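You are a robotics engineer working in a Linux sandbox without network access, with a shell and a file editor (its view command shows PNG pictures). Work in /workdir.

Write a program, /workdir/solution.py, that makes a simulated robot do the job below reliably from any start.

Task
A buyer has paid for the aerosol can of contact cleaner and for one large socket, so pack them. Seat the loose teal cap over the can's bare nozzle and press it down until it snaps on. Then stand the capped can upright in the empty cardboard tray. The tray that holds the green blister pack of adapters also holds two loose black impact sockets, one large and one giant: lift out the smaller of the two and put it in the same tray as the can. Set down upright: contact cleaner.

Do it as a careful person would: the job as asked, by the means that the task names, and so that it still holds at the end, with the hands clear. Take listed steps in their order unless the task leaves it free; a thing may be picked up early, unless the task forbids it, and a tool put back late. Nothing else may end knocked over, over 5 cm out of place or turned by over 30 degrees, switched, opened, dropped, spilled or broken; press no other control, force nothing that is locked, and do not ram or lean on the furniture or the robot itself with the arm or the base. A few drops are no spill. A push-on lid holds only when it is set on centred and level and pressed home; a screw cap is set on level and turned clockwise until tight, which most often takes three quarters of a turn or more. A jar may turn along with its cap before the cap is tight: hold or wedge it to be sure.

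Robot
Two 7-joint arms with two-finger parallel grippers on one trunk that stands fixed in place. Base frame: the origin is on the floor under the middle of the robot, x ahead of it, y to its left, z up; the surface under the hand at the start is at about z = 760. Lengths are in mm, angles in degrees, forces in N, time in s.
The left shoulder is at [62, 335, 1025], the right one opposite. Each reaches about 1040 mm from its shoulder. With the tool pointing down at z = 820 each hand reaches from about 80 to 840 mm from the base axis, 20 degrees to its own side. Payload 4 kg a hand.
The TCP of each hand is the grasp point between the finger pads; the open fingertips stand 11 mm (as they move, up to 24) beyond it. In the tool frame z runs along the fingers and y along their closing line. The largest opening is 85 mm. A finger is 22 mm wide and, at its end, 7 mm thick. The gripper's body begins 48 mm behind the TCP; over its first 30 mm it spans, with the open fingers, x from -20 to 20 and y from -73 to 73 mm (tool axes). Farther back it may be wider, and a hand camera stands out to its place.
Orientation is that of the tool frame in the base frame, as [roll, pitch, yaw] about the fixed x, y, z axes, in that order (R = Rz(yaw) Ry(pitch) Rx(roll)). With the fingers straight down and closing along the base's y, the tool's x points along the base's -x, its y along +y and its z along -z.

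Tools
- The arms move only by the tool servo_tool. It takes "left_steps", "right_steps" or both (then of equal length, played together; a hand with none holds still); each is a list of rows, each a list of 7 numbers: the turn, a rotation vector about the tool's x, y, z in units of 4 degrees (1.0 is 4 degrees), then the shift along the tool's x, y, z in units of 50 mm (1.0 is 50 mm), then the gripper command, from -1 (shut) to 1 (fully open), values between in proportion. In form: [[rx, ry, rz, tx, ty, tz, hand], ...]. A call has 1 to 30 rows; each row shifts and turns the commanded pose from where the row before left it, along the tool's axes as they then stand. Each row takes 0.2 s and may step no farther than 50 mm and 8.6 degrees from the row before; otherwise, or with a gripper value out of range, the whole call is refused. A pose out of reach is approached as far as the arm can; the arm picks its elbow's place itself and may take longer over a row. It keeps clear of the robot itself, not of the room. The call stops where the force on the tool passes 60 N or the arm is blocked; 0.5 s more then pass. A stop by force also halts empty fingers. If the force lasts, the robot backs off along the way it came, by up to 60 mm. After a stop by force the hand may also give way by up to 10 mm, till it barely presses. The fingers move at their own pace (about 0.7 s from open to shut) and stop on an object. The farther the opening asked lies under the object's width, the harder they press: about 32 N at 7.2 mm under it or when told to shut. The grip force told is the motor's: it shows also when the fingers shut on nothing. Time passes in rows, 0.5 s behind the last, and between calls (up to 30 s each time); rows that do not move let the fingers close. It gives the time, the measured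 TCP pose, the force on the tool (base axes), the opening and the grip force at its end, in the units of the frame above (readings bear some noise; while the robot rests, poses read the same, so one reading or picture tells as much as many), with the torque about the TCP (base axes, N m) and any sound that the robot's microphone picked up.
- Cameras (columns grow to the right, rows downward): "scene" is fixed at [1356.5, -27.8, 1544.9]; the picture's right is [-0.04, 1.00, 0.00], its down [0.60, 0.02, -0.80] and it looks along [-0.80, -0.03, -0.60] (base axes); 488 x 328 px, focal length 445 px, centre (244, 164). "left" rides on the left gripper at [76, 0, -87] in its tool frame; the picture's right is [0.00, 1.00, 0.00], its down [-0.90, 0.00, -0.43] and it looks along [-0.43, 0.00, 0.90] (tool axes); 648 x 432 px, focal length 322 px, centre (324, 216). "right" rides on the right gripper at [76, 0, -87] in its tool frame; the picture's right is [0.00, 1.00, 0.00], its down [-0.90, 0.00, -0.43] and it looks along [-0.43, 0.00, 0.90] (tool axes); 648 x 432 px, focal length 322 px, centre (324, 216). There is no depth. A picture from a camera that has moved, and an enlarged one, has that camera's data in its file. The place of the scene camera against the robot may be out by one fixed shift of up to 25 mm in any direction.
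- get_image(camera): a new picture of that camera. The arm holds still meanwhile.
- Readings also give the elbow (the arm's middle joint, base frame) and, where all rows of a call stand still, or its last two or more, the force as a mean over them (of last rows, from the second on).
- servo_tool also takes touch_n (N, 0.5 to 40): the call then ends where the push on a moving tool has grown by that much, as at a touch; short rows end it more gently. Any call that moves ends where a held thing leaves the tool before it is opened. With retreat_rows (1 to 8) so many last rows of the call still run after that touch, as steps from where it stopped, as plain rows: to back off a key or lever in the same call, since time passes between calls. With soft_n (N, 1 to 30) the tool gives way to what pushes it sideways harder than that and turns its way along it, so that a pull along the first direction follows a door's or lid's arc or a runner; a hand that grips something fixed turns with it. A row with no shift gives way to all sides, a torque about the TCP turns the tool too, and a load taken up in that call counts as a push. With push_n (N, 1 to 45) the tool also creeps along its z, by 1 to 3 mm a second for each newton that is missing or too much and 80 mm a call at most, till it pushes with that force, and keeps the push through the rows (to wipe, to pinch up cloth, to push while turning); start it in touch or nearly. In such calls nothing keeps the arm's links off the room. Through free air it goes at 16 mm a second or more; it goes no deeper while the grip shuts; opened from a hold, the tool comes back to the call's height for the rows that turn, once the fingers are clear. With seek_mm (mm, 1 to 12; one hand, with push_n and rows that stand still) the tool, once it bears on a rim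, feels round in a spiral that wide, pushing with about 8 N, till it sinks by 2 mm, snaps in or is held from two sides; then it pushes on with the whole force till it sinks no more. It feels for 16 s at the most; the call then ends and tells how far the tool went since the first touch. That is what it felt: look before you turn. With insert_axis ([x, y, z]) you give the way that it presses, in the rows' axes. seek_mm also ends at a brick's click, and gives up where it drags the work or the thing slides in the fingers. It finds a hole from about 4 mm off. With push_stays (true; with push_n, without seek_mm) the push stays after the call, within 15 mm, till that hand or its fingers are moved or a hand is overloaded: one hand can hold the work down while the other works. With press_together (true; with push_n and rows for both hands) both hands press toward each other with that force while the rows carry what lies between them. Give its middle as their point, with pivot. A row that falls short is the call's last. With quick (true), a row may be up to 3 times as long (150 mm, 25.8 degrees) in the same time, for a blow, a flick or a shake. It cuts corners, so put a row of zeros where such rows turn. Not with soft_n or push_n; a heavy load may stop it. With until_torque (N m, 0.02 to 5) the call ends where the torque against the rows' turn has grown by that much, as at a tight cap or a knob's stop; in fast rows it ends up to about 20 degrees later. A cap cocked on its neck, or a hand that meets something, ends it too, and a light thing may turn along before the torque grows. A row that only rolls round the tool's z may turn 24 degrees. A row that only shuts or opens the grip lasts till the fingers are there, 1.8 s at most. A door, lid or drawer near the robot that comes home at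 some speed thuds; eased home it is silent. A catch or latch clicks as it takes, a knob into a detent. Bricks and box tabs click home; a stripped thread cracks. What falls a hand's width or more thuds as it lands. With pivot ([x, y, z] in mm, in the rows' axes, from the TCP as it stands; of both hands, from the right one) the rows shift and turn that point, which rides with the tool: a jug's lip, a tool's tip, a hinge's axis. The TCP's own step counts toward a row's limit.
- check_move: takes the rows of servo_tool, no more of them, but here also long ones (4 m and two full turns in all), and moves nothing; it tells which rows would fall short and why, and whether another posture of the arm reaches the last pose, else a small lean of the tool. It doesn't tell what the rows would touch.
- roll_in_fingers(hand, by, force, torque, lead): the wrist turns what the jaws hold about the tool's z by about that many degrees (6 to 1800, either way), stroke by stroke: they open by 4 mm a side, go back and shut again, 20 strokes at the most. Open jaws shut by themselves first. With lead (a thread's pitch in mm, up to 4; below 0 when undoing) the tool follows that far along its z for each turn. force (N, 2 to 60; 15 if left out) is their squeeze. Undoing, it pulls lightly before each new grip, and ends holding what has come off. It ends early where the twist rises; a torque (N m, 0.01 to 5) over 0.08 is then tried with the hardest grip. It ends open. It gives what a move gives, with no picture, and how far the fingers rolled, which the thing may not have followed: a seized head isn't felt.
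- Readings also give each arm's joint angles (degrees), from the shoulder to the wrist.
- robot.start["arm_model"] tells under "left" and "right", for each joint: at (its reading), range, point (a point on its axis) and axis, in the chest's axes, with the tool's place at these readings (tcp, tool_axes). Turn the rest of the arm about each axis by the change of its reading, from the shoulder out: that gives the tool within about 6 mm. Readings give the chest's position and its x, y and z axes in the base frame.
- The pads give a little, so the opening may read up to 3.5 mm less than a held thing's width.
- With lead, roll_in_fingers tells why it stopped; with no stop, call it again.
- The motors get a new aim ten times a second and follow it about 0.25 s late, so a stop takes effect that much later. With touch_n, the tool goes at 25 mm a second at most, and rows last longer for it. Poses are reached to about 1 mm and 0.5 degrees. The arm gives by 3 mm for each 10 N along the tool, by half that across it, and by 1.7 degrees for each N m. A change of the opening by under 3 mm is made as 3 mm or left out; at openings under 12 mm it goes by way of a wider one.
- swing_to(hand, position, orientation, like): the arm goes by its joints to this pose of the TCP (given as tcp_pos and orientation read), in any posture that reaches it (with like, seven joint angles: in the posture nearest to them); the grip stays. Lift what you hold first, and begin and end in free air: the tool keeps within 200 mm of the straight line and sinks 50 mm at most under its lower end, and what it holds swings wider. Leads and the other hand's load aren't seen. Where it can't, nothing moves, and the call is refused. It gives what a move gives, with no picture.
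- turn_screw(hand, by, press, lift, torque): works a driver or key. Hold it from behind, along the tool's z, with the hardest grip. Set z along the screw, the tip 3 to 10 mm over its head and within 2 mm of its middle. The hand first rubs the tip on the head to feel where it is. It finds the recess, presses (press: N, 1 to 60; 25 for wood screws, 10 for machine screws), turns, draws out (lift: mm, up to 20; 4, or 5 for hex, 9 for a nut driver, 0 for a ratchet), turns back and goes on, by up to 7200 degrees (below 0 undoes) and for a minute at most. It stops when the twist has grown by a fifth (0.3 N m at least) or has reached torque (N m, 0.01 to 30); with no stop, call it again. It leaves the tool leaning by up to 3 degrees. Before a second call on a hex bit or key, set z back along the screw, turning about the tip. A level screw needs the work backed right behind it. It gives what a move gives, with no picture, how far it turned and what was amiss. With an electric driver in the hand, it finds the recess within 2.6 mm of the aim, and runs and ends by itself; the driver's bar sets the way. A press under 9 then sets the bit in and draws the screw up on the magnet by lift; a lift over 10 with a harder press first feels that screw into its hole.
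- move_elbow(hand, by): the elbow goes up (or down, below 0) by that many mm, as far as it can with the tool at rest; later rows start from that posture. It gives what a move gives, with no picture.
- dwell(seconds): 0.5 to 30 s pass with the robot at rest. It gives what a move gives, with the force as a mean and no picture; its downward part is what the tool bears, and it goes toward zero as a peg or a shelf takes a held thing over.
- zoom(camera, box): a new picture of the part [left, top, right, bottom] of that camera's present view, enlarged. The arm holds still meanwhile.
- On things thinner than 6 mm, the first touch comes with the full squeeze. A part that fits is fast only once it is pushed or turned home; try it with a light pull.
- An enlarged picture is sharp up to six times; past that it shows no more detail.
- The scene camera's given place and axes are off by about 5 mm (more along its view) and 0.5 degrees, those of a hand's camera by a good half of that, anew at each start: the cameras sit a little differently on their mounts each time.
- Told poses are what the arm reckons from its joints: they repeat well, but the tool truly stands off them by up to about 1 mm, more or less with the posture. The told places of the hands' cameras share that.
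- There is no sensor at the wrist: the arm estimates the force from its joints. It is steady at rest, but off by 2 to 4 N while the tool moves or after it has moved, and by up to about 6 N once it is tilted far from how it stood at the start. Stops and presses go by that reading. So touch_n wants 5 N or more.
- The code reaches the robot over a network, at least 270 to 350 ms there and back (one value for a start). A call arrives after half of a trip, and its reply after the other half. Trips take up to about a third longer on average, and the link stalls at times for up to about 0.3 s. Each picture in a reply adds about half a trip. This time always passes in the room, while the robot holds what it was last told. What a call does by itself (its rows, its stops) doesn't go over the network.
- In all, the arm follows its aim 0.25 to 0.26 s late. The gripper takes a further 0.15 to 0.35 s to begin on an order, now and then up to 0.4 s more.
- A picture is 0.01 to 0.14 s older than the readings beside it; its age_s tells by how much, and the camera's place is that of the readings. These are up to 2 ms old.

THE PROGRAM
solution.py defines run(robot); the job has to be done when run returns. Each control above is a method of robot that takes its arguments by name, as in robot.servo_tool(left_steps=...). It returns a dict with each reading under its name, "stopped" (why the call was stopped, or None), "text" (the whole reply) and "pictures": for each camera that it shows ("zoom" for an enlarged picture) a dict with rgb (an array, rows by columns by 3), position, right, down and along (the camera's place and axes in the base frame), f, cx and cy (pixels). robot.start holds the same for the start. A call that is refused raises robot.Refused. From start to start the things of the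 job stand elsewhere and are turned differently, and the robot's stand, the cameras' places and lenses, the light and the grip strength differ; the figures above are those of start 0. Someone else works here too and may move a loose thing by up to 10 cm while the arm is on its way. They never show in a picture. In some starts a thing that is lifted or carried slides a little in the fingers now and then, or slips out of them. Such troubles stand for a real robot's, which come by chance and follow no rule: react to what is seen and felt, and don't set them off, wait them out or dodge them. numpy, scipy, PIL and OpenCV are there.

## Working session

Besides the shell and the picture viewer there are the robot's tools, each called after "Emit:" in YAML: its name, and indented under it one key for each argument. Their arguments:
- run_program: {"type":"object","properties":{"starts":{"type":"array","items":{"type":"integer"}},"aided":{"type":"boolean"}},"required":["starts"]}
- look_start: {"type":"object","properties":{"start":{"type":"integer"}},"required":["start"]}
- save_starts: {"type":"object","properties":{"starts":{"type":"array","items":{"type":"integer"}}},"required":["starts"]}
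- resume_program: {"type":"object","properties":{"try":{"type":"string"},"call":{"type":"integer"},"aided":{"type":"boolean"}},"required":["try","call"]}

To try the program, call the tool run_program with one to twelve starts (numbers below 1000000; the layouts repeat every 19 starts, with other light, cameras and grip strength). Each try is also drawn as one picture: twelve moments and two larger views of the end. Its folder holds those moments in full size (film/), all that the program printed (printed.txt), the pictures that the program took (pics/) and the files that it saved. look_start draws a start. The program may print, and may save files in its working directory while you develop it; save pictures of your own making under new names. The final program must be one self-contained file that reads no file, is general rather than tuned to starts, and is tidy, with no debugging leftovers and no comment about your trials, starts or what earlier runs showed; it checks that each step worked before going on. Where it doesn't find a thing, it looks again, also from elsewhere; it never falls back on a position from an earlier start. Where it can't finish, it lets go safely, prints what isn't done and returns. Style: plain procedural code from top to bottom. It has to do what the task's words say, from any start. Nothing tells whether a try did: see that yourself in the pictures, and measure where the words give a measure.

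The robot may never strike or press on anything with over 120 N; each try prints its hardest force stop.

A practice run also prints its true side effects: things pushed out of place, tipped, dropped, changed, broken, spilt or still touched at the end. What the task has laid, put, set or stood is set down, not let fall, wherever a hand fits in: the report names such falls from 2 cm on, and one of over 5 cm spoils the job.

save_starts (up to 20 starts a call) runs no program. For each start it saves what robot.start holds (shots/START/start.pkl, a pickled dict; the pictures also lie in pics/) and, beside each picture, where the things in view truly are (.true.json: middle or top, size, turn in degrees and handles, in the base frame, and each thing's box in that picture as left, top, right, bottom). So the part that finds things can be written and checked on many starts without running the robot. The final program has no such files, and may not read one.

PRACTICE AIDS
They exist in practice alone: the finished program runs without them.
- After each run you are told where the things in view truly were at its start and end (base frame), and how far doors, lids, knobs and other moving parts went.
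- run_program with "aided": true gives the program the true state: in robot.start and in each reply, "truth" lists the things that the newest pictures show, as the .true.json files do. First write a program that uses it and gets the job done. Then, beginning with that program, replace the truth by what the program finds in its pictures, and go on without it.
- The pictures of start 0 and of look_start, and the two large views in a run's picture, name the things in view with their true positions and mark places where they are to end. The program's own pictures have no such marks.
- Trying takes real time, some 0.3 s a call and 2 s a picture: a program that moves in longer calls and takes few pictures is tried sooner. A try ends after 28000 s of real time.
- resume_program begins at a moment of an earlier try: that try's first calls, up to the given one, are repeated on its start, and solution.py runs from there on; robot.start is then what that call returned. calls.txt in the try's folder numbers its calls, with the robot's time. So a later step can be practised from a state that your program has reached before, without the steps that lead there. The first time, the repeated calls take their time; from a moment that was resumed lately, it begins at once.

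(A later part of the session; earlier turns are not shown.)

```bash
cd /workdir && ls && ls runs | tail -30 && cat build.sh && wc -l src/*.py && cat src/a_head.py src/b_geom.py
```

```text
build.sh
dev
pics
runs
shots
solution.py
src
src_v1
start0
010_start13
010_start18
010_start4
010_start6
011_start13
012_start13
013_start4
014_start4
015_start1
015_start12
015_start13
015_start14
015_start15
015_start4
016_start15
016_start16
016_start17
016_start20
016_start22
016_start24
016_start26
016_start27
017_start26
018_start26
019_start16
019_start22
019_start26
019_start28
019_start30
019_start33
#!/bin/bash
cd /workdir
cat src/a_head.py src/b_geom.py src/c_see.py src/d_arm.py src/e_job.py > solution.py
[ "$1" = dev ] && cat src/z_dev.py $2 >> solution.py
python -m py_compile solution.py && wc -l solution.py; rm -rf __pycache__
   48 src/a_head.py
  103 src/b_geom.py
  318 src/c_see.py
  371 src/d_arm.py
  360 src/e_job.py
   52 src/z_dev.py
 1252 total
"""Cap the contact cleaner, stand it in the empty tray and add the large socket.

Lengths are in mm, angles in degrees, places in the base frame. A hand's attitude is a yaw (the
side its camera is on) and a tilt (how far the fingers lean that way from straight down). The
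pose of a thing is [x, y, z, yaw, pitch] of its middle; a pitch of 90 lays its top towards yaw,
one of 180 is upside down. The capped can goes by the pose of its cap.
"""
import cv2
import numpy as np
from scipy import ndimage, optimize
from scipy.spatial.transform import Rotation

TABLE = 760.0
TRAY_FLOOR = TABLE + 4
TRAY_RIM = TABLE + 54
TRAY_HALF = np.array([163.0, 124.0])
CLUTTER_TOP = TABLE + 100
TRAVEL_HEIGHT = TABLE + 225
SWING_HEIGHT = TABLE + 300
LOOKOUT_HEIGHT = TABLE + 340

CAN_RADIUS = 33.0
CAN_HEIGHT = 162.0
VALVE_HEIGHT = 150.0
SEAT_HEIGHT = 130.0
CAP_HEIGHT = 46.0
SOCKET_HEIGHT = 56.0

SHOULDER = {"left": np.array([62.0, 335.0, 1025.0]), "right": np.array([62.0, -335.0, 1025.0])}
WRIST_BEHIND_TCP = 310.0
WRIST_REACH = 728.0
OPEN = 85.0
LOOK_TILT = 25.0
SIDE_TILT = 70.0
TIP_TILT = 55.0
TRIES = 16

state = {}


class Missed(Exception):
    """A step went wrong in a way that a fresh look and another try may mend."""


class Stuck(Exception):
    """The job can't be finished."""


# ---------------------------------------------------------------- geometry

def wrap(angle):
    return (angle + 180) % 360 - 180


def unit(yaw):
    return np.array([np.cos(np.radians(yaw)), np.sin(np.radians(yaw)), 0.0])


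def heading(hand, place):
    return np.degrees(np.arctan2(place[1] - SHOULDER[hand][1], place[0] - SHOULDER[hand][0]))


def apart(a, b):
    return np.hypot(a[..., 0] - b[..., 0], a[..., 1] - b[..., 1])


def at_height(place, z):
    return np.array([place[0], place[1], z])


def turn(yaw, pitch=0.0):
    return Rotation.from_euler("ZY", [yaw, pitch], degrees=True).as_matrix()


def tool_axes(yaw, tilt):
    return turn(yaw, -tilt) @ np.diag([1.0, -1.0, -1.0])


def placed(shape, pose):
    return shape @ turn(pose[3], pose[4]).T + pose[:3]


def circles(*rings, count=48):
    """Points on level circles, each given as (radius, z)."""
    a = np.linspace(0, 2 * np.pi, count, endpoint=False)
    return np.vstack([np.c_[r * np.cos(a), r * np.sin(a), np.full(count, z)] for r, z in rings])


def lattice(xs, ys, zs):
    return np.stack(np.meshgrid(xs, ys, zs, indexing="ij"), -1).reshape(-1, 3).astype(float)


def disc_around(centre, reach, step, z):
    offsets = np.arange(-reach, reach + step / 2, step)
    spots = lattice(centre[0] + offsets, centre[1] + offsets, [z])
    return spots[apart(spots, centre) <= reach]


CAP_SHAPE = circles((33, -23), (33, 18), (31.8, 21.5), (28, 23))
SQUEEZED_CAP_SHAPE = CAP_SHAPE * [0.97, 0.97, 1]
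CAP_AND_BAND_SHAPE = np.vstack([CAP_SHAPE, circles((33, -42))])
SOCKET_SHAPE = circles((29, -28), (30, -27), (30, -2), (29, 27), (28, 28))
DRIVE_HOLE_SHAPE = lattice([-13.1, 13.1], [-13.1, 13.1], [SOCKET_HEIGHT / 2])
TRAY_SHAPE = lattice([-TRAY_HALF[0], TRAY_HALF[0]], [-TRAY_HALF[1], TRAY_HALF[1]], [-27, 27])
GRIPPER_SHAPE = np.vstack([lattice([-11, 11], [-54, 54], [17, -20]),
                           lattice([-20, 20], [-73, -40, 40, 73], [-30, -55, -85]),
                           lattice([-55, 65, 101], [-20, 0, 20], [-80, -118]),
                           circles((45, -100), (45, -140), (45, -180), count=12)])

# For each thing: the layer and shape that show it, the openings that go round it and grip it, how far its
# middle and its foot lie under its pose, and the turn between the ways to grip it when it lies on its side.
CAP = {"name": "cap", "layer": "teal", "shape": CAP_SHAPE, "outline": CAP_SHAPE,
       "width": 66, "open": OPEN, "grip": 58, "middle": 0, "foot": CAP_HEIGHT / 2, "period": 180}
CAN = {"name": "can", "layer": "teal", "shape": CAP_SHAPE, "outline": circles((33, -153), (33, 23)),
       "width": 66, "open": OPEN, "grip": 52, "middle": 70, "foot": SEAT_HEIGHT + CAP_HEIGHT / 2, "period": 180}
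SOCKET = {"name": "socket", "layer": "black", "shape": SOCKET_SHAPE, "outline": SOCKET_SHAPE,
          "width": 60, "open": 74, "grip": 48, "middle": 0, "foot": SOCKET_HEIGHT / 2, "period": 90}


def wrist_reach(hand, position, yaw, tilt):
    """How far the wrist is from the shoulder with the tool at this pose."""
    return np.linalg.norm(position - WRIST_BEHIND_TCP * tool_axes(yaw, tilt)[:, 2] - SHOULDER[hand], axis=-1)


def within_reach(hand, position, yaw, tilt):
    """That position, drawn towards the shoulder as far as the arm's length asks."""
    while wrist_reach(hand, position, yaw, tilt) > WRIST_REACH:
        position = position - 5 * unit(heading(hand, position))
    return position


def least_tilt(hand, place, aside=0.0):
    """The least tilt at which the hand, turned that far aside, reaches down to a place from above."""
    yaw = heading(hand, place) + aside
    for tilt in range(0, 45, 5):
        if wrist_reach(hand, at_height(place, TRAVEL_HEIGHT), yaw, tilt) < WRIST_REACH:
            break
    return tilt


def room_beside_can(can, position, yaw, tilt):
    """The least distance between the standing can and the gripper at this pose."""
    body = GRIPPER_SHAPE @ tool_axes(yaw, tilt).T + position
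    return np.maximum(apart(body, can) - CAN_RADIUS, body[:, 2] - TRAY_FLOOR - SEAT_HEIGHT - CAP_HEIGHT).min()


def outside_tray(tray, place):
    """How far a place lies outside the tray's rim; below zero inside it."""
    return (np.abs(turn(tray[3]).T @ (place[:3] - tray[:3]))[:2] - TRAY_HALF).max()
```

```bash
cd /workdir && cat src/c_see.py
```

```text
# ---------------------------------------------------------------- pictures

def project(pic, points):
    d = np.asarray(points, float) - pic["position"]
    depth = np.maximum(d @ pic["along"], 1.0)
    return np.stack([pic["cx"] - 0.5 + pic["f"] * (d @ pic["right"]) / depth,
                     pic["cy"] - 0.5 + pic["f"] * (d @ pic["down"]) / depth], -1)


def on_plane(pic, pixel, z):
    ray = (pic["along"] + (pixel[0] + 0.5 - pic["cx"]) / pic["f"] * pic["right"]
           + (pixel[1] + 0.5 - pic["cy"]) / pic["f"] * pic["down"])
    return pic["position"] + ray * (z - pic["position"][2]) / min(ray[2], -0.05)


def pixels_per_mm(pic, point):
    return pic["f"] / max((point[:3] - pic["position"]) @ pic["along"], 30.0)


def sample(image, pixels):
    return ndimage.map_coordinates(image, [pixels[..., 1], pixels[..., 0]], order=1, cval=np.nan)


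def seen(pic, layer, points, unseen=0.0):
    """A layer's values at these points of the room."""
    return np.nan_to_num(sample(pic[layer], project(pic, points)), nan=unseen)


def silhouette(pic, points):
    mask = np.zeros(pic["rgb"].shape[:2], np.uint8)
    hull = cv2.convexHull(np.clip(project(pic, points), -5000, 5000).round().astype(np.int32))
    return cv2.fillConvexPoly(mask, hull, 1) > 0


def colour_cast(light, warm, green):
    """The camera's tint, from the grey bench that fills much of the picture."""
    grey = (light > np.median(light)) & (np.abs(warm) < 2.6)
    level = np.percentile(warm[grey], 25)
    for _ in range(6):
        bench = grey & (np.abs(warm - level) < 0.35)
        level = np.median(warm[bench])
    return level, np.median(green[bench])


def ramp(values, low, high):
    return np.clip((values - low) / (high - low), 0, 1)


def add_layers(pic, hand, position, axes, gap):
    """Adds a layer for each material; what the hand's own fingers hide is NaN."""
    root = np.sqrt(cv2.GaussianBlur(pic["rgb"].astype(np.float32), (0, 0), 0.8))
    light, warm, green = root.mean(2), root[..., 0] - root[..., 2], root[..., 1] - root[..., 0]
    if hand not in state["cast"]:
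        state["cast"][hand] = colour_cast(light, warm, green)
    warm, green = warm - state["cast"][hand][0], green - state["cast"][hand][1]
    light = light / np.percentile(light, 90)
    teal = ramp(green, 0.9, 2.1)
    for edge in cv2.findContours((teal > 0.5).astype(np.uint8), cv2.RETR_EXTERNAL, cv2.CHAIN_APPROX_SIMPLE)[0]:
        inside = cv2.drawContours(np.zeros(teal.shape, np.uint8), [edge], 0, 1, cv2.FILLED)
        teal = np.maximum(teal, cv2.erode(inside, np.ones((3, 3), np.uint8)))
    card = ramp(warm, 0.4, 1.1) * ramp(warm, 5, 4) * ramp(green, -0.1, -0.45) * ramp(green, -3.2, -2.4)
    grey = ramp(light, 0.6, 0.8) * ramp(np.abs(warm), 1.1, 0.7) * (1 - teal)
    layers = {"light": light, "dark": -2 * np.log(light + 0.05), "teal": teal, "card": card,
              "brown": ramp(warm, 0.2, 0.6), "shade": -light ** 2,
              "black": ramp(light, 0.8, 0.6) * ramp(warm, 0.9, 0.4),
              "bench": cv2.morphologyEx(grey, cv2.MORPH_OPEN, cv2.getStructuringElement(cv2.MORPH_ELLIPSE, (19, 19)))}
    hidden = np.zeros(light.shape, bool)
    for side in (-1, 1):
        finger = [(x, side * y, z) for x in (-13, 13)
                  for y, z in ((gap / 2 + 2, 19), (gap / 2 + 12, 19), (78, -35), (gap / 2, -45))]
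        hidden |= silhouette(pic, np.array(finger) @ axes.T + position)
    pic.update({name: np.where(hidden, np.nan, layer) for name, layer in layers.items()})
    return pic


def fit_outline(pic, layer, shape, pose, free, reaches):
    """Moves a convex shape until its outline lies where the layer falls off.

    free lists the entries of the pose that may change, reaches how far each round searches.
    Returns the pose and the share of the whole outline that the picture confirms.
    """
    pose = np.array(pose, float)
    for reach in reaches:
        scale = pixels_per_mm(pic, pose)
        pixels = project(pic, placed(shape, pose))
        hull = cv2.convexHull(pixels.astype(np.float32), returnPoints=False)[:, 0]
        hull = np.append(hull, hull[0])
        run = np.append(0, np.cumsum(np.linalg.norm(np.diff(pixels[hull], axis=0), axis=1)))
        stations = np.linspace(0, run[-1], 120, endpoint=False)
        body = np.stack([np.interp(stations, run, shape[hull, k]) for k in range(3)], -1)
        pixels = project(pic, placed(body, pose))
        along = np.roll(pixels, -1, 0) - np.roll(pixels, 1, 0)
        outward = np.c_[along[:, 1], -along[:, 0]] / np.linalg.norm(along, axis=1)[:, None]
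        span = reach * scale + 2
        offsets = np.arange(-span - 1.5, span + 1.5, 0.5)
        profile = sample(pic[layer], pixels[:, None] + offsets[:, None] * outward[:, None])
        fall = np.nan_to_num(profile[:, :-6] - profile[:, 6:])
        offsets = offsets[3:-3]
        best = np.argmax(fall * (1 - 0.3 * np.abs(offsets) / span), axis=1)
        found = fall.max(1) > 0.12
        if found.sum() < 15:
            return pose, 0.0
        edges = (pixels + offsets[best, None] * outward)[found]

        def misfit(values):
            pose[free] = values
            return ((project(pic, placed(body[found], pose)) - edges) * outward[found]).sum(1)

        solved = optimize.least_squares(misfit, pose[free], loss="cauchy", f_scale=span / 4)
        errors = misfit(solved.x)
    return pose, np.sum(np.abs(errors) < span / 2) / len(stations)


def filled(pic, layer, shape, pose):
    """How much of the shape's silhouette shows that layer."""
    values = pic[layer][silhouette(pic, placed(shape, pose))]
    return np.nan_to_num(values).sum() / max(np.isfinite(values).sum(), 1)


def blobs(pic, layer, least):
    """The middles and areas of the layer's patches, the largest first."""
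    mask = (np.nan_to_num(pic[layer]) > 0.4).astype(np.uint8)
    _, _, stats, middles = cv2.connectedComponentsWithStats(mask)
    areas = stats[1:, cv2.CC_STAT_AREA]
    return [(middles[1 + k], areas[k]) for k in np.argsort(-areas) if areas[k] >= least]


def room_on(pic, layer, points, own=None):
    """How far these points lie inside (above zero) or outside the layer, as seen from above.

    own is the outline of a thing that stands there and doesn't count as in the way.
    """
    clear = np.nan_to_num(pic[layer]) > 0.5
    if own is not None:
        clear |= silhouette(pic, own)
    clear = cv2.medianBlur(clear.astype(np.uint8), 5)
    depth = cv2.distanceTransform(clear, cv2.DIST_L2, 5) - cv2.distanceTransform(1 - clear, cv2.DIST_L2, 5)
    scale = pixels_per_mm(pic, points.reshape(-1, 3).mean(0))
    return np.nan_to_num(sample(depth, project(pic, points))) / scale


# ---------------------------------------------------------------- finding the things

def find_cap(pic, floor):
    """The level cap whose rim is at that height, or None."""
    z = floor + CAP_HEIGHT / 2
    best, best_support = None, 0.55
    for middle, area in blobs(pic, "teal", 200)[:6]:
        guess = np.r_[on_plane(pic, middle, z), 0, 0]
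        if not 0.6 < area / max(silhouette(pic, placed(CAP_SHAPE, guess)).sum(), 1) < 2.2:
            continue
        pose, _ = fit_outline(pic, "teal", CAP_SHAPE, guess, [0, 1], (30, 15))
        pose, support = fit_outline(pic, "teal", CAP_SHAPE, pose, [0, 1, 2], (6, 3))
        right_size = abs(pose[2] - z) < 0.1 * (pic["position"][2] - z)
        if right_size and support > best_support and filled(pic, "teal", CAP_SHAPE, pose) > 0.8:
            best, best_support = np.r_[on_plane(pic, project(pic, pose[:3]), z), 0, 0], support
    return best


def find_close_cap(pic, shape, expected):
    """The cap in or just before the fingers, at its expected pose or slid down from there, or None."""
    teal, visible = np.nan_to_num(pic["teal"]) > 0.5, np.isfinite(pic["teal"])

    def overlap(pose):
        mask = silhouette(pic, placed(shape, pose)) & visible
        return (mask & teal).sum() / max((mask | teal).sum(), 1)

    guess = max((expected - [0, 0, slide, 0, 0] for slide in range(0, 90, 5)), key=overlap)
    pose, support = fit_outline(pic, "teal", shape, guess, [0, 1, 2, 4], (10, 6, 3, 2))
    return pose if support > 0.3 and overlap(pose) > 0.6 else None


def find_bare_can(pic):
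    """The foot of the standing can, from the teal band under its steel shoulder, or None."""
    front, around = np.linspace(-60, 60, 9), [0, 90, 180, 270]
    best, best_score = None, 0.5
    for middle, _ in blobs(pic, "teal", 15)[:12]:
        spots = disc_around(on_plane(pic, middle, TABLE + 118), 51, 3, TABLE)
        toward = np.arctan2(pic["position"][1] - spots[:, 1], pic["position"][0] - spots[:, 0])

        def arc(layer, radius, height, angles):
            a = toward[:, None] + np.radians(angles)
            ring = np.stack([radius * np.cos(a), radius * np.sin(a), np.full(a.shape, height)], -1)
            return seen(pic, layer, spots[:, None] + ring, 0.5).mean(1)

        score = (arc("teal", 33, 122, front) - arc("teal", 31, 135, front) - arc("teal", 33, 80, front)
                 - arc("teal", 44, 120, [-90, 90]) - arc("teal", 12, VALVE_HEIGHT, around)
                 + 0.5 * arc("light", 4, CAN_HEIGHT, around) - 0.5 * arc("light", 33, 6, front))
        if score.max() > best_score:
            best, best_score = spots[score.argmax()], score.max()
    return best


def find_valve(pic, near):
    """The foot of the can, from the bright ring round its nozzle seen from above, or None."""
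    for reach, step in ((50, 1.0), (1.5, 0.25)):
        spots = disc_around(near, reach, step, TABLE + VALVE_HEIGHT)
        groove, ring, dome = (seen(pic, "light", spots[:, None] + circles((r, 0), count=24))
                              for r in (12.4, 14.8, 18.5))
        score = np.median(np.minimum(ring - groove, ring - dome), axis=1) + (ring - groove).mean(1) / 4
        near = spots[score.argmax()]
    return at_height(near, TABLE) if score.max() > 0.12 else None


def find_tray(pic, near, reach, yaws, least_bare, least_support=0.5):
    """The cardboard tray within reach of a place that shows this share of bare card, or None."""
    floor = lattice(np.linspace(-150, 150, 11), np.linspace(-112, 112, 11), [0])
    border = np.vstack([lattice([-195, 195], np.linspace(-100, 100, 5), [0]),
                        lattice(np.linspace(-140, 140, 7), [-150, 150], [0])])
    spots = disc_around(np.asarray(near), reach, 12, (TABLE + TRAY_RIM) / 2)
    best, best_support = None, least_support
    for yaw in yaws:
        score = (seen(pic, "card", spots[:, None] + floor @ turn(yaw).T, 0.3).mean(1)
                 - 0.3 * seen(pic, "card", spots[:, None] + border @ turn(yaw).T, 0.5).mean(1))
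        guess = np.r_[spots[score.argmax()], yaw, 0]
        pose, support = fit_outline(pic, "card", TRAY_SHAPE, guess, [0, 1, 3], (45, 25, 15, 8, 6))
        if support > best_support and filled(pic, "card", TRAY_SHAPE, pose) > least_bare:
            best, best_support = pose, support
    return best


def find_pack(pic):
    """The middle of the green blister pack, or None."""
    for middle, area in blobs(pic, "teal", 500)[:1]:
        place = on_plane(pic, middle, TABLE + 80)
        if area / pixels_per_mm(pic, place) ** 2 > 7000:
            return place
    return None


def light_ground(pic, ground, rings):
    """For each ring of points, the share that shows this ground, clean and light."""
    return (seen(pic, ground, rings) * ramp(seen(pic, "light", rings), 0.55, 0.75)).mean(1)


def find_socket(pic, near, reach, ground):
    """The large socket standing on that ground, "card" or "bench", near a place, or None.

    It is told by its square hole. The giant one has no ground so close to its hole, and the
    sockets of the next tray stand on dark, oily card.
    """
    floor = TABLE if ground == "bench" else TRAY_FLOOR
    spots = disc_around(near, reach, 2, floor + SOCKET_HEIGHT)
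    spots = spots[seen(pic, "light", spots, 1) < 0.95]
    close, wide = (spots[:, None] + circles((radius, 0), count=24) for radius in (33, 42))
    spots = spots[(seen(pic, ground, close).mean(1) > 0.25) & (light_ground(pic, ground, wide) > 0.2)]
    best, best_score = None, 0.6
    for yaw in range(0, 90, 15) if len(spots) else ():
        sides = [turn(yaw + side).T for side in (0, 90, 180, 270)]
        inside, outside = (spots[:, None] + np.vstack([lattice([x], [-7, 0, 7], [0]) @ side for side in sides])
                           for x in (10.3, 16.5))
        score = np.sort(seen(pic, "dark", inside) - seen(pic, "dark", outside, 9), axis=1)[:, :5].mean(1)
        if score.max() > best_score:
            best, best_score = np.r_[at_height(spots[score.argmax()], floor + SOCKET_HEIGHT / 2), yaw, 0], score.max()
    if best is None:
        return None
    pose, _ = fit_outline(pic, "dark", DRIVE_HOLE_SHAPE, best, [0, 1, 3], (3,))
    pose, support = fit_outline(pic, "dark", DRIVE_HOLE_SHAPE, pose, [0, 1, 3], (2,))
    return pose if support > 0.8 else None


def best_fit(pic, layer, shape, guesses):
    """The pose that the outline confirms best after starting from each guess, and that support."""
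    fits = [fit_outline(pic, layer, shape, guess, [0, 1, 3] if guess[4] else [0, 1], (16, 8, 4, 2, 1))
            for guess in guesses]
    return max(fits, key=lambda fit: fit[1])


def resting_poses(place, floor, kind):
    """A round thing at that place: on its end, and on its side in every direction."""
    return ([np.r_[at_height(place, floor + kind["foot"]), 0, 0]]
            + [np.r_[at_height(place, floor + kind["width"] / 2), yaw, 90] for yaw in range(0, 180, 30)])


def find_fallen_cap(pic):
    """The cap on the bench, whichever way up, or None. Upside down it shows its dark inner wall."""
    for middle, area in blobs(pic, "teal", 200)[:4]:
        place = on_plane(pic, middle, TABLE + 30)
        if 2000 < area / pixels_per_mm(pic, place) ** 2 < 7500:
            pose, support = best_fit(pic, "teal", CAP_SHAPE, resting_poses(place, TABLE, CAP))
            if support > 0.55 and filled(pic, "teal", CAP_SHAPE, pose) > 0.8:
                wall, inner = (np.median(seen(pic, "light", pose[:3] + circles((r, CAP["foot"])))) for r in (27.5, 15))
                return np.r_[pose[:4], 180] if wall < 0.8 * inner and not pose[4] else pose
    return None


def find_fallen_can(pic):
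    """The capped can on its side, or None. A black band marks its foot."""
    band = lattice([-143, -138], [-15, 0, 15], [29])
    for middle, _ in blobs(pic, "teal", 200)[:3]:
        end = on_plane(pic, middle, TABLE + CAN_RADIUS)
        guesses = [np.r_[end + 9 * unit(yaw), yaw, 90] for yaw in range(0, 360, 20)]
        fits = [fit_outline(pic, "teal", CAP_AND_BAND_SHAPE, guess, [0, 1, 3], (16, 8, 4, 3)) for guess in guesses]
        scores = [min(support, seen(pic, "black", pose[:3] + band @ turn(pose[3]).T).mean()) for pose, support in fits]
        pose = fits[np.argmax(scores)][0]
        if max(scores) > 0.45 and filled(pic, "teal", CAP_SHAPE, pose) > 0.85:
            return pose
    return None


def find_fallen_socket(pic, near, reach, ground):
    """A lone black thing of the large socket's size on that ground, lying or upside down, or None."""
    floor = TABLE if ground == "bench" else TRAY_FLOOR
    spots = disc_around(near, reach, 6, floor + 30)
    body, around = spots[:, None] + circles((8, 0), (22, 0), count=8), spots[:, None] + circles((52, 0), count=16)
    score = seen(pic, "black", body).mean(1) - seen(pic, "black", around, 0.5).mean(1)
    score[light_ground(pic, ground, around) < 0.3] = 0
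    for _ in range(3):
        place = spots[score.argmax()]
        if score.max() < 0.45:
            break
        pose, support = best_fit(pic, "shade", SOCKET_SHAPE, resting_poses(place, floor, SOCKET))
        if support > 0.55 and filled(pic, "black", SOCKET_SHAPE, pose) > 0.7:
            return pose if pose[4] else np.r_[pose[:4], 180]
        score[apart(spots, place) < 45] = 0
    return None
```

```bash
cd /workdir && cat src/d_arm.py; cat src/z_dev.py; cat dev/e5.py dev/f1.py
```

```text
# ---------------------------------------------------------------- moving the arms

def call(control, **arguments):
    reply = state["reading"] = control(**arguments)
    state["snapped"] |= "snap" in str(reply.get("heard"))
    return reply


def tcp(hand):
    return np.array(state["reading"][hand + "_tcp_pos"], float)


def axes_of(hand):
    return Rotation.from_euler("xyz", state["reading"][hand + "_orientation"], degrees=True).as_matrix()


def gap_of(hand):
    return state["reading"][hand + "_finger_gap"]


def attitude(hand):
    """The hand's yaw, within half a turn of the way the arm points, and its tilt."""
    axes, ahead = axes_of(hand), heading(hand, tcp(hand))
    yaw = ahead + wrap(np.degrees(np.arctan2(axes[0, 1], -axes[1, 1])) - ahead)
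    return yaw, np.degrees(np.arctan2(axes[:, 2] @ unit(yaw), -axes[2, 2]))


def take(hand):
    """A new picture from the hand's camera, with its layers."""
    pic = dict(state["robot"].get_image(camera=hand)["pictures"][hand])
    for key in ("position", "right", "down", "along"):
        pic[key] = np.asarray(pic[key], float)
    pic["position"] = pic["position"] + state["mount"][hand] @ [pic["right"], pic["down"]]
    return add_layers(pic, hand, tcp(hand), axes_of(hand), gap_of(hand))


def play(hand, rows, **options):
    """Runs the rows; tells whether they ended at a touch."""
    rows = [[float(v) for v in row] + [state["grip"][hand] / (OPEN / 2) - 1] for row in rows]
    for first in range(0, len(rows), 30):
        stopped = call(state["robot"].servo_tool, **{hand + "_steps": rows[first:first + 30]}, **options)["stopped"]
        if stopped and "left the tool" in stopped:
            state["home"][hand] = None
            raise Missed("the held thing slipped out")
        if stopped and "touch_n" not in options:
            raise Missed("the %s arm was stopped" % hand)
        if stopped:
            return True
    return False


def rows_to(hand, target, yaw, tilt, step):
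    """Rows along a straight line on which yaw and tilt change evenly."""
    (yaw0, tilt0), axes, way = attitude(hand), axes_of(hand), target - tcp(hand)
    count = int(np.ceil(max(np.linalg.norm(way) / step, np.hypot(yaw - yaw0, tilt - tilt0) / 7.5, 1)))
    rows = []
    for share in np.arange(1, count + 1) / count:
        ahead = tool_axes(yaw0 + share * (yaw - yaw0), tilt0 + share * (tilt - tilt0))
        twist = np.degrees(Rotation.from_matrix(axes.T @ ahead).as_rotvec())
        rows.append([*(twist / 4), *(axes.T @ way / count / 50)])
        axes = ahead
    return rows


def move(hand, target, yaw=None, tilt=None, step=40):
    """Goes straight to a pose; without yaw and tilt the hand keeps its attitude."""
    if yaw is None:
        yaw, tilt = attitude(hand)
    for _ in range(3):
        play(hand, rows_to(hand, target, yaw, tilt, step))
        if np.linalg.norm(tcp(hand) - target) < 2:
            return
    if np.linalg.norm(tcp(hand) - target) > 8:
        raise Missed("the %s hand can't reach its aim" % hand)


def rise(hand, height=TRAVEL_HEIGHT):
    if tcp(hand)[2] < height - 5:
        move(hand, within_reach(hand, at_height(tcp(hand), height), *attitude(hand)))


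def swing(hand, position, yaw, tilt):
    """Goes high up and then by the joints to a high pose, with the elbow over the arm."""
    rise(hand, SWING_HEIGHT)
    wrist = position - WRIST_BEHIND_TCP * tool_axes(yaw, tilt)[:, 2]
    ahead, aside = (1 if hand == "right" else -1) * np.array([heading(hand, wrist), wrap(yaw - heading(hand, wrist))])
    bend = [aside, -70, 0] if tilt == SIDE_TILT else [0, 60, aside]
    orientation = Rotation.from_matrix(tool_axes(yaw, tilt)).as_euler("xyz", degrees=True)
    for higher in (0, 0, 20, 40):
        try:
            reply = call(state["robot"].swing_to, hand=hand, position=[float(v) for v in position + [0, 0, higher]],
                         orientation=[float(v) for v in orientation],
                         like=[float(v) for v in (ahead, 20, 0, 100, *bend)])
        except state["robot"].Refused:
            continue
        if reply["stopped"]:
            raise Stuck("the %s arm was stopped" % hand)
        return
    raise Missed("the %s arm finds no way" % hand)


def travel(hand, target, yaw, tilt):
    """Goes up clear of everything on the bench and then over to a high pose."""
    joints = state["reading"][hand + "_joint angles"]
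    if joints[5] < 0 or abs(joints[2]) > 70:
        upright = heading(hand, target), LOOK_TILT
        swing(hand, within_reach(hand, at_height(target, LOOKOUT_HEIGHT), *upright), *upright)
    rise(hand)
    move(hand, target, yaw, tilt)


def feel_to(hand, target, force, step=3):
    """Moves the hand until it touches with that force; tells whether it did."""
    return play(hand, rows_to(hand, target, *attitude(hand), step), touch_n=force)


def feel_down(hand, lowest, force, step=3):
    return feel_to(hand, at_height(tcp(hand), lowest), force, step)


def grip(hand, opening):
    if state["grip"][hand] != opening:
        state["grip"][hand] = opening
        play(hand, [[0] * 6])


def close_on(hand, kind):
    """Grips a thing, checks its width and notes where it came from."""
    grip(hand, kind["grip"])
    state["handled"].add(kind["name"])
    if not max(kind["grip"] + 1, kind["width"] - 8) < gap_of(hand) < kind["width"] + 4:
        raise Missed("the fingers didn't get hold of the " + kind["name"])
    state["home"][hand] = (tcp(hand), *attitude(hand))


def check_held(hand):
    if gap_of(hand) < state["grip"][hand] + 1:
        state["home"][hand] = None
        raise Missed("the held thing slipped out")


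def set_down(hand, z, slack):
    """Lowers a held thing until it stands, with the TCP at z or up to slack higher, and lets go."""
    move(hand, at_height(tcp(hand), min(tcp(hand)[2], z + slack + 6)), step=20)
    for _ in range(4):
        before = tcp(hand)[2]
        if not feel_down(hand, z - 14, 6):
            raise Missed("nothing bears the held thing there")
        if tcp(hand)[2] < z + 4 or before - tcp(hand)[2] < 3:
            break
    check_held(hand)
    grip(hand, OPEN)
    state["home"][hand] = None


def carry(hand, aim, yaw, lift, can=None):
    """Lifts a held thing, high over the can if that is in the way, and sets it down with the TCP at aim."""
    start, (yaw0, tilt) = tcp(hand), attitude(hand)
    height = aim[2] + lift
    for share in np.linspace(0.2, 0.9, 8) if can is not None else ():
        place = at_height(start + share * (aim - start), aim[2] + lift)
        if min(room_beside_can(can, place, yaw0 + share * (yaw - yaw0), tilt), apart(place, can) - 66) < 5:
            height = aim[2] + 200
    move(hand, at_height(start, height), step=25)
    check_held(hand)
    move(hand, at_height(aim, height), yaw, tilt)
    check_held(hand)
    set_down(hand, aim[2], min(lift, 25))


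def withdraw(hand):
    """Takes the open hand away along its fingers and then up."""
    if tcp(hand)[2] < TRAVEL_HEIGHT - 5:
        play(hand, rows_to(hand, tcp(hand) - 70 * axes_of(hand)[:, 2], *attitude(hand), 25))
        rise(hand)


def let_go(hand):
    """Puts back whatever the hand still holds and takes the hand clear.

    Should the way back fail, the next call sets the thing down where it is.
    """
    if state["home"][hand] is not None:
        place, yaw, tilt = state["home"][hand]
        if yaw is not None and apart(tcp(hand), place) > 10:
            state["home"][hand] = (place, None, None)
            rise(hand)
            move(hand, at_height(place, TRAVEL_HEIGHT), yaw, tilt)
        set_down(hand, place[2], 70)
    grip(hand, OPEN if gap_of(hand) < 70 else state["grip"][hand])
    withdraw(hand)


# ---------------------------------------------------------------- looking and picking

WATCH_POSE = (np.array([600.0, 110.0, 1120.0]), -85.0, 55.0)
PARK_POSE = (np.array([450.0, -500.0, 1050.0]), -20.0, 10.0)
LOOKOUTS = {"right": [(500, -280), (700, -300), (560, -130), (520, -480)],
            "left": [(560, 300), (680, 300), (500, 450), (560, 150)]}


def look_from(hand, lookout):
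    place = at_height(lookout, LOOKOUT_HEIGHT)
    travel(hand, place, heading(hand, place), LOOK_TILT)
    return take(hand)


def search(hand, find):
    """Looks for a thing from one lookout after another; for the right hand the left one helps."""
    for lookout in LOOKOUTS[hand]:
        for camera in ("right", "left") if hand == "right" else ("left",):
            found = find(look_from(hand, lookout) if camera == hand else take(camera))
            if found is not None and sum(apart(found, place) < 30 for place in state["false sightings"]) < 2:
                return found
    return None


def must_find(hand, name, find):
    found = search(hand, find)
    if found is None:
        state["vain searches"] += 1
        raise (Missed if state["vain searches"] < 3 else Stuck)("%s isn't to be seen" % name)
    return found


def overhead(hand, find, place, aside=0.0):
    """The thing's pose and picture from straight above it, with the hand turned that far aside."""
    for _ in range(4):
        yaw = heading(hand, place) + aside
        position = at_height(place, max(TRAVEL_HEIGHT, place[2] + 130)) - 32 * unit(yaw)
        travel(hand, within_reach(hand, position, yaw, LOOK_TILT), yaw, LOOK_TILT)
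        pic = take(hand)
        found = find(pic, place)
        if found is None:
            break
        if apart(found, place) < 20:
            return found, pic
        place = found
    state["false sightings"].append(place)
    raise Missed("the thing isn't where it was seen")


def sight(hand, find, place):
    """Like overhead; the first time, two turned looks also tell how the camera sits on its mount."""
    if hand in state["mount known"]:
        return overhead(hand, find, place)
    state["mount"][hand] = np.zeros(2)
    first, one = overhead(hand, find, place, 50)
    second, other = overhead(hand, find, first, -50)
    lever = np.c_[one["right"] - other["right"], one["down"] - other["down"]]
    shift = np.linalg.solve(lever[:2], (second - first)[:2])
    if np.linalg.norm(shift) < 15:
        place = first[:3] + shift @ [one["right"], one["down"]]
        state["mount"][hand] = shift
        found, pic = overhead(hand, find, at_height(place, first[2]))
        if apart(found, place) < 2.5:
            state["mount known"].add(hand)
            return found, pic
    raise Missed("the thing moved while it was being measured")


def blocked_yaws(thing):
    """The yaws at which the fingers couldn't get down beside the thing where it is now."""
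    return [yaw for place, yaw in state["blocked"] if apart(place, thing) < 15]


def roomiest_yaw(hand, kind, pic, thing, position, tilt, can):
    """The yaw at which the open fingers find the most room beside a thing."""
    fingers = lattice([-11, 11], np.array([-1, 1]) * (kind["open"] / 2 + 11), [0])
    knuckles = lattice([-14, 14], np.array([-1, 1]) * (kind["open"] / 2 + 34), [-40])
    body = np.vstack([fingers, fingers - [0, 0, 30], knuckles, knuckles * [1, 0.8, 1]])
    ahead = heading(hand, position)
    aside = wrap(thing[3] - ahead + np.arange(0, 360, kind["period"] if thing[4] == 90 else 5))
    yaws = ahead + aside[np.abs(aside) <= 115]
    bodies = np.array([body @ tool_axes(yaw, tilt).T + position for yaw in yaws])
    own = placed(kind["outline"] * [1.25, 1.25, 1.1], thing)
    room = np.maximum(*(room_on(pic, ground, bodies, own).min(1) for ground in ("bench", "brown")))
    score = np.minimum(room, 15) - 0.02 * np.abs(yaws - ahead)
    for k, yaw in enumerate(yaws):
        if can is not None:
            score[k] = min(score[k], room_beside_can(can, position, yaw, tilt) - 10)
        if state["tray"] is not None and outside_tray(state["tray"], position) < 0:
            score[k] = min(score[k], -max(outside_tray(state["tray"], point) for point in bodies[k, :8]))
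        if wrist_reach(hand, at_height(position, TRAVEL_HEIGHT), yaw, tilt) > WRIST_REACH:
            score[k] -= 200
        score[k] -= sum(30 for tried in blocked_yaws(thing) if abs(wrap(2 * (yaw - tried))) < 50)
    return yaws[score.argmax()]


def still_there(pic, kind, find, thing):
    if thing[4]:
        return filled(pic, kind["layer"], kind["shape"], thing) > 0.7
    found = find(pic, thing)
    return found is not None and apart(found, thing) < 6


def pick_from_above(hand, kind, find, thing, pic, tilt, can=None):
    """Lowers the fingers round a thing, after a last look that it is still there, and grips it."""
    position = thing[:3] - kind["middle"] * unit(thing[3]) + [0, 0, 15 if kind is SOCKET and not thing[4] else 7]
    yaw = roomiest_yaw(hand, kind, pic, thing, position, tilt, can)
    grip(hand, kind["open"])
    travel(hand, at_height(position, TRAVEL_HEIGHT), yaw, tilt)
    move(hand, position + [0, 0, 70])
    if not still_there(take(hand), kind, find, thing):
        raise Missed("the %s isn't where it was seen" % kind["name"])
    if feel_down(hand, position[2], 9, step=5) and tcp(hand)[2] > position[2] + 6:
        state["blocked"].append((thing, yaw))
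        raise Missed("the fingers came down on something")
    close_on(hand, kind)


# ---------------------------------------------------------------- righting what has fallen over

def room_to_tip(pic, spots, yaw, edge, own, can):
    """The right hand's room for tipping a thing at each spot towards yaw, over an edge that far ahead."""
    room = np.full(len(spots), np.inf)
    for offset, tilt in (([0, 0, 30], TIP_TILT), ((edge + 30) * unit(yaw) + [0, 0, edge], TIP_TILT - 90)):
        footprint = at_height(offset, 0) + circles((35, 0), count=8)
        body = np.vstack([GRIPPER_SHAPE @ tool_axes(yaw, tilt).T + offset, footprint])
        low = body[body[:, 2] < 70] * [1, 1, 0]
        room = np.minimum(room, room_on(pic, "bench", spots[:, None] + low, own).min(1))
        if can is not None:
            room = np.minimum(room, apart(spots[:, None] + body, can).min(1) - CAN_RADIUS - 10)
        high = spots + at_height(offset - 70 * tool_axes(yaw, tilt)[:, 2], TRAVEL_HEIGHT - TABLE)
        aside = np.abs(wrap(yaw - heading("right", spots.T)))
        room[(wrist_reach("right", high, yaw, tilt) > WRIST_REACH) | (np.abs(aside - 85) > 32)] = -np.inf
    return room


def tip_over(kind, thing, yaw, edge):
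    """Grips a thing and rolls it a quarter turn towards yaw, over an edge that far ahead."""
    yaw = wrap(yaw)
    ready = thing[:3] - 70 * tool_axes(yaw, TIP_TILT)[:, 2]
    travel("right", at_height(ready, TRAVEL_HEIGHT), yaw, TIP_TILT)
    move("right", ready)
    if feel_to("right", thing[:3], 9, step=5) and np.linalg.norm(tcp("right") - thing[:3]) > 8:
        raise Missed("the fingers came down on something")
    close_on("right", kind)
    state["home"]["right"] = None
    pivot = axes_of("right").T @ (at_height(thing[:3] + edge * unit(yaw), TABLE) - tcp("right"))
    play("right", [[0, -7.5 / 4, 0, 0, 0, 0]] * 12, pivot=[float(v) for v in pivot])
    set_down("right", TABLE + edge, 0)


def right_up(kind, find, thing, can=None):
    """One step towards standing a fallen thing up: a quarter turn, or a move to where there is room for it."""
    bench = look_from("right", (state["nearest x"] - 70, np.clip(thing[1], -480, -330)))
    thing, pic = overhead("right", find, thing)
    if not thing[4]:
        return
    edge = kind["foot"] if thing[4] == 90 else kind["width"] / 2
    own = placed(kind["outline"] * [1.4, 1.4, 1.1], thing)
    yaws = thing[3] + 180 + np.arange(0, 360, 360 if kind is CAN else 180 if thing[4] == 90 else 10)
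    rooms = [room_to_tip(bench, at_height(thing, TABLE)[None], yaw, edge, own, can)[0] for yaw in yaws]
    if max(rooms) > 8:
        tip_over(kind, thing, yaws[np.argmax(rooms)], edge)
        return
    spots = lattice(state["nearest x"] + np.arange(-10, 160, 10), np.arange(-660, -100, 10), [TABLE])
    yaws = [-105, -90, -75, 60, 75, 90]
    rooms = np.array([room_to_tip(bench, spots, yaw, edge, own, can) for yaw in yaws])
    way, place = np.unravel_index(np.argmax(np.minimum(rooms, 45) - 0.02 * apart(spots, thing)), rooms.shape)
    if rooms[way, place] < 10:
        raise Stuck("there is no room to stand the %s up" % kind["name"])
    pick_from_above("right", kind, find, thing, pic, least_tilt("right", thing, 45), can)
    aim = at_height(spots[place] + kind["middle"] * unit(yaws[way]), tcp("right")[2])
    aside = wrap(attitude("right")[0] + yaws[way] + 180 - thing[3] - heading("right", aim))
    free = room_on(bench, "bench", np.linspace(at_height(tcp("right"), TABLE), at_height(aim, TABLE), 12), own)
    carry("right", aim, heading("right", aim) + (aside if kind is CAN else wrap(2 * aside) / 2),
          20 if free.min() > 40 + kind["middle"] else 72, can)




# ================= development hooks (not part of the final program)
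import pickle, builtins, functools, sys, time
LOG = open('log.txt', 'w')
def log(*a): builtins.print(*a, file=LOG, flush=True)
def print(*a): builtins.print(*a); log('PRINT', *a)
_T = {}; _n = [0]
_K = {'lid': 'lid', 'contact cleaner can': 'can', 'large impact socket': 'sock', 'sold tray': 'tray'}
def _r(v):
    if isinstance(v, dict): return v.get('name') or 'pic%s' % v.get('n')
    if isinstance(v, (tuple, list)): return [_r(x) for x in v]
    if isinstance(v, np.ndarray): return np.round(v, 1).tolist() if v.size < 10 else 'arr'
    if isinstance(v, float): return round(float(v), 1)
    return getattr(v, '__name__', v)
def _truth(reply):
    for t in reply.get('truth') or []:
        n = _K.get(t['name'])
        if n:
            c = np.array(t.get('centre', t.get('top')))
            if n not in _T or np.abs(c - _T[n]['c']).max() > 1.5 or t.get('tilt') != _T[n].get('tilt'):
                if n != 'tray' or n not in _T or np.abs(c - _T[n]['c'])[:2].max() > 1.5: log('        truth', n, c, 'tilt', t.get('tilt'), 'yaw', t['yaw'])
            _T[n] = dict(t, c=c)
_call = call
def call(control, **k):
    r = _call(control, **k)
    h = k.get('hand') or ('left' if 'left_steps' in k else 'right')
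    log('    t%.1f' % r['clock'], h[0], r[h + '_tcp_pos'], _r(attitude(h)), 'F', r[h + '_wrist_force'], 'gap', r[h + '_finger_gap'], r[h + '_grasp_force'],
        'J', np.round(r[h + '_joint angles']).astype(int).tolist(), 'el', int(r[h + '_elbow'][2]), (r['stopped'] or '')[30:90], r.get('heard', ''))
    _truth(r)
    return r
_add = add_layers
def add_layers(pic, hand, position, axes, gap):
    _n[0] += 1; pic['n'] = _n[0]
    raw = {k: pic[k] for k in ('rgb', 'position', 'right', 'down', 'along', 'f', 'cx', 'cy')}
    out = _add(pic, hand, position, axes, gap)
    pickle.dump(dict(pic=raw, cam=hand, cast=state['cast'][hand], T=dict(_T), r={k: v for k, v in state['reading'].items() if k not in ('pictures', 'truth')}), open('p%03d_%s.pkl' % (_n[0], hand), 'wb'))
    return out
def _trace(name):
    f = globals()[name]
    @functools.wraps(f)
    def g(*a, **k):
        t0 = time.process_time(); out = f(*a, **k); log('  ', name, _r(a), '->', _r(out), '%.1fs' % (time.process_time() - t0)); return out
    globals()[name] = g
for _name in ['find_cap', 'find_close_cap', 'slide_clear', 'find_bare_can', 'find_valve', 'find_tray', 'find_pack', 'find_socket', 'roomiest_yaw', 'handover_spot', 'place_for_socket', 'side_yaw', 'find_fallen_cap', 'find_fallen_can', 'find_fallen_socket', 'tip_over', 'carry', 'least_tilt']:
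    if _name in globals(): _trace(_name)
_run = run
def run(robot):
    _truth(robot.start)
    _run(robot)
    log('mount', state['mount'], 'clock', state['reading']['clock'])

def run(robot):
    begin(robot); _truth(robot.start)
    for h in SHOULDER: withdraw(h)
    travel("right", at_height(LOOKOUTS["right"][0], LOOKOUT_HEIGHT), 0, LOOK_TILT); travel("left", *WATCH_POSE); take('left'); take('right')
    state['tray']=find_tray(take('left'),(750,-300),300,range(-90,90,15),0.6)
    state['can'],_=overhead('right',cap_on_can,at_height(place_for_can(state['tray']),917))
    state['nearest x']=state['tray'][0]-290; state['spot']=state['tray'][:3]+[-200,185,-27]; state['lifted out']=True; state['handled']|={'socket'}
    persist(pack_the_socket); print('done')
# forced falls
FORCE = {('cap','right'):1.0, ('socket','left'):0.7, ('socket','right'):0.7}
_F = {}
_close = close_on
def close_on(hand, kind):
    _close(hand, kind); _F['kind'] = kind['name']
_play = play
def play(hand, rows, **o):
    rng = _F.setdefault('rng', np.random.default_rng(int(abs(state['robot'].start['left_tcp_pos'][0]) * 10) + 1))
    key = (_F.get('kind'), hand)
    if state['home'][hand] is not None and key in FORCE and key not in _F and not o and len(rows) > 2 and np.hypot(*(axes_of(hand) @ np.sum(rows, 0)[3:6])[:2]) * 50 > 60:
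        _F[key] = 1
        if rng.random() < FORCE[key]:
            k = len(rows) - 3 if hand == 'left' else int(rng.integers(0, max(len(rows) - 2, 1)))
            g = state['grip'][hand] / 42.5 - 1
            call(state['robot'].servo_tool, **{hand + '_steps': [[float(v) for v in r] + [g if i < k else 1.0] for i, r in enumerate(rows[:30])]})
            log('FORCED', key, k, len(rows)); state['home'][hand] = None; state['grip'][hand] = OPEN
            raise Missed('forced fall of ' + key[0])
    return _play(hand, rows, **o)
```

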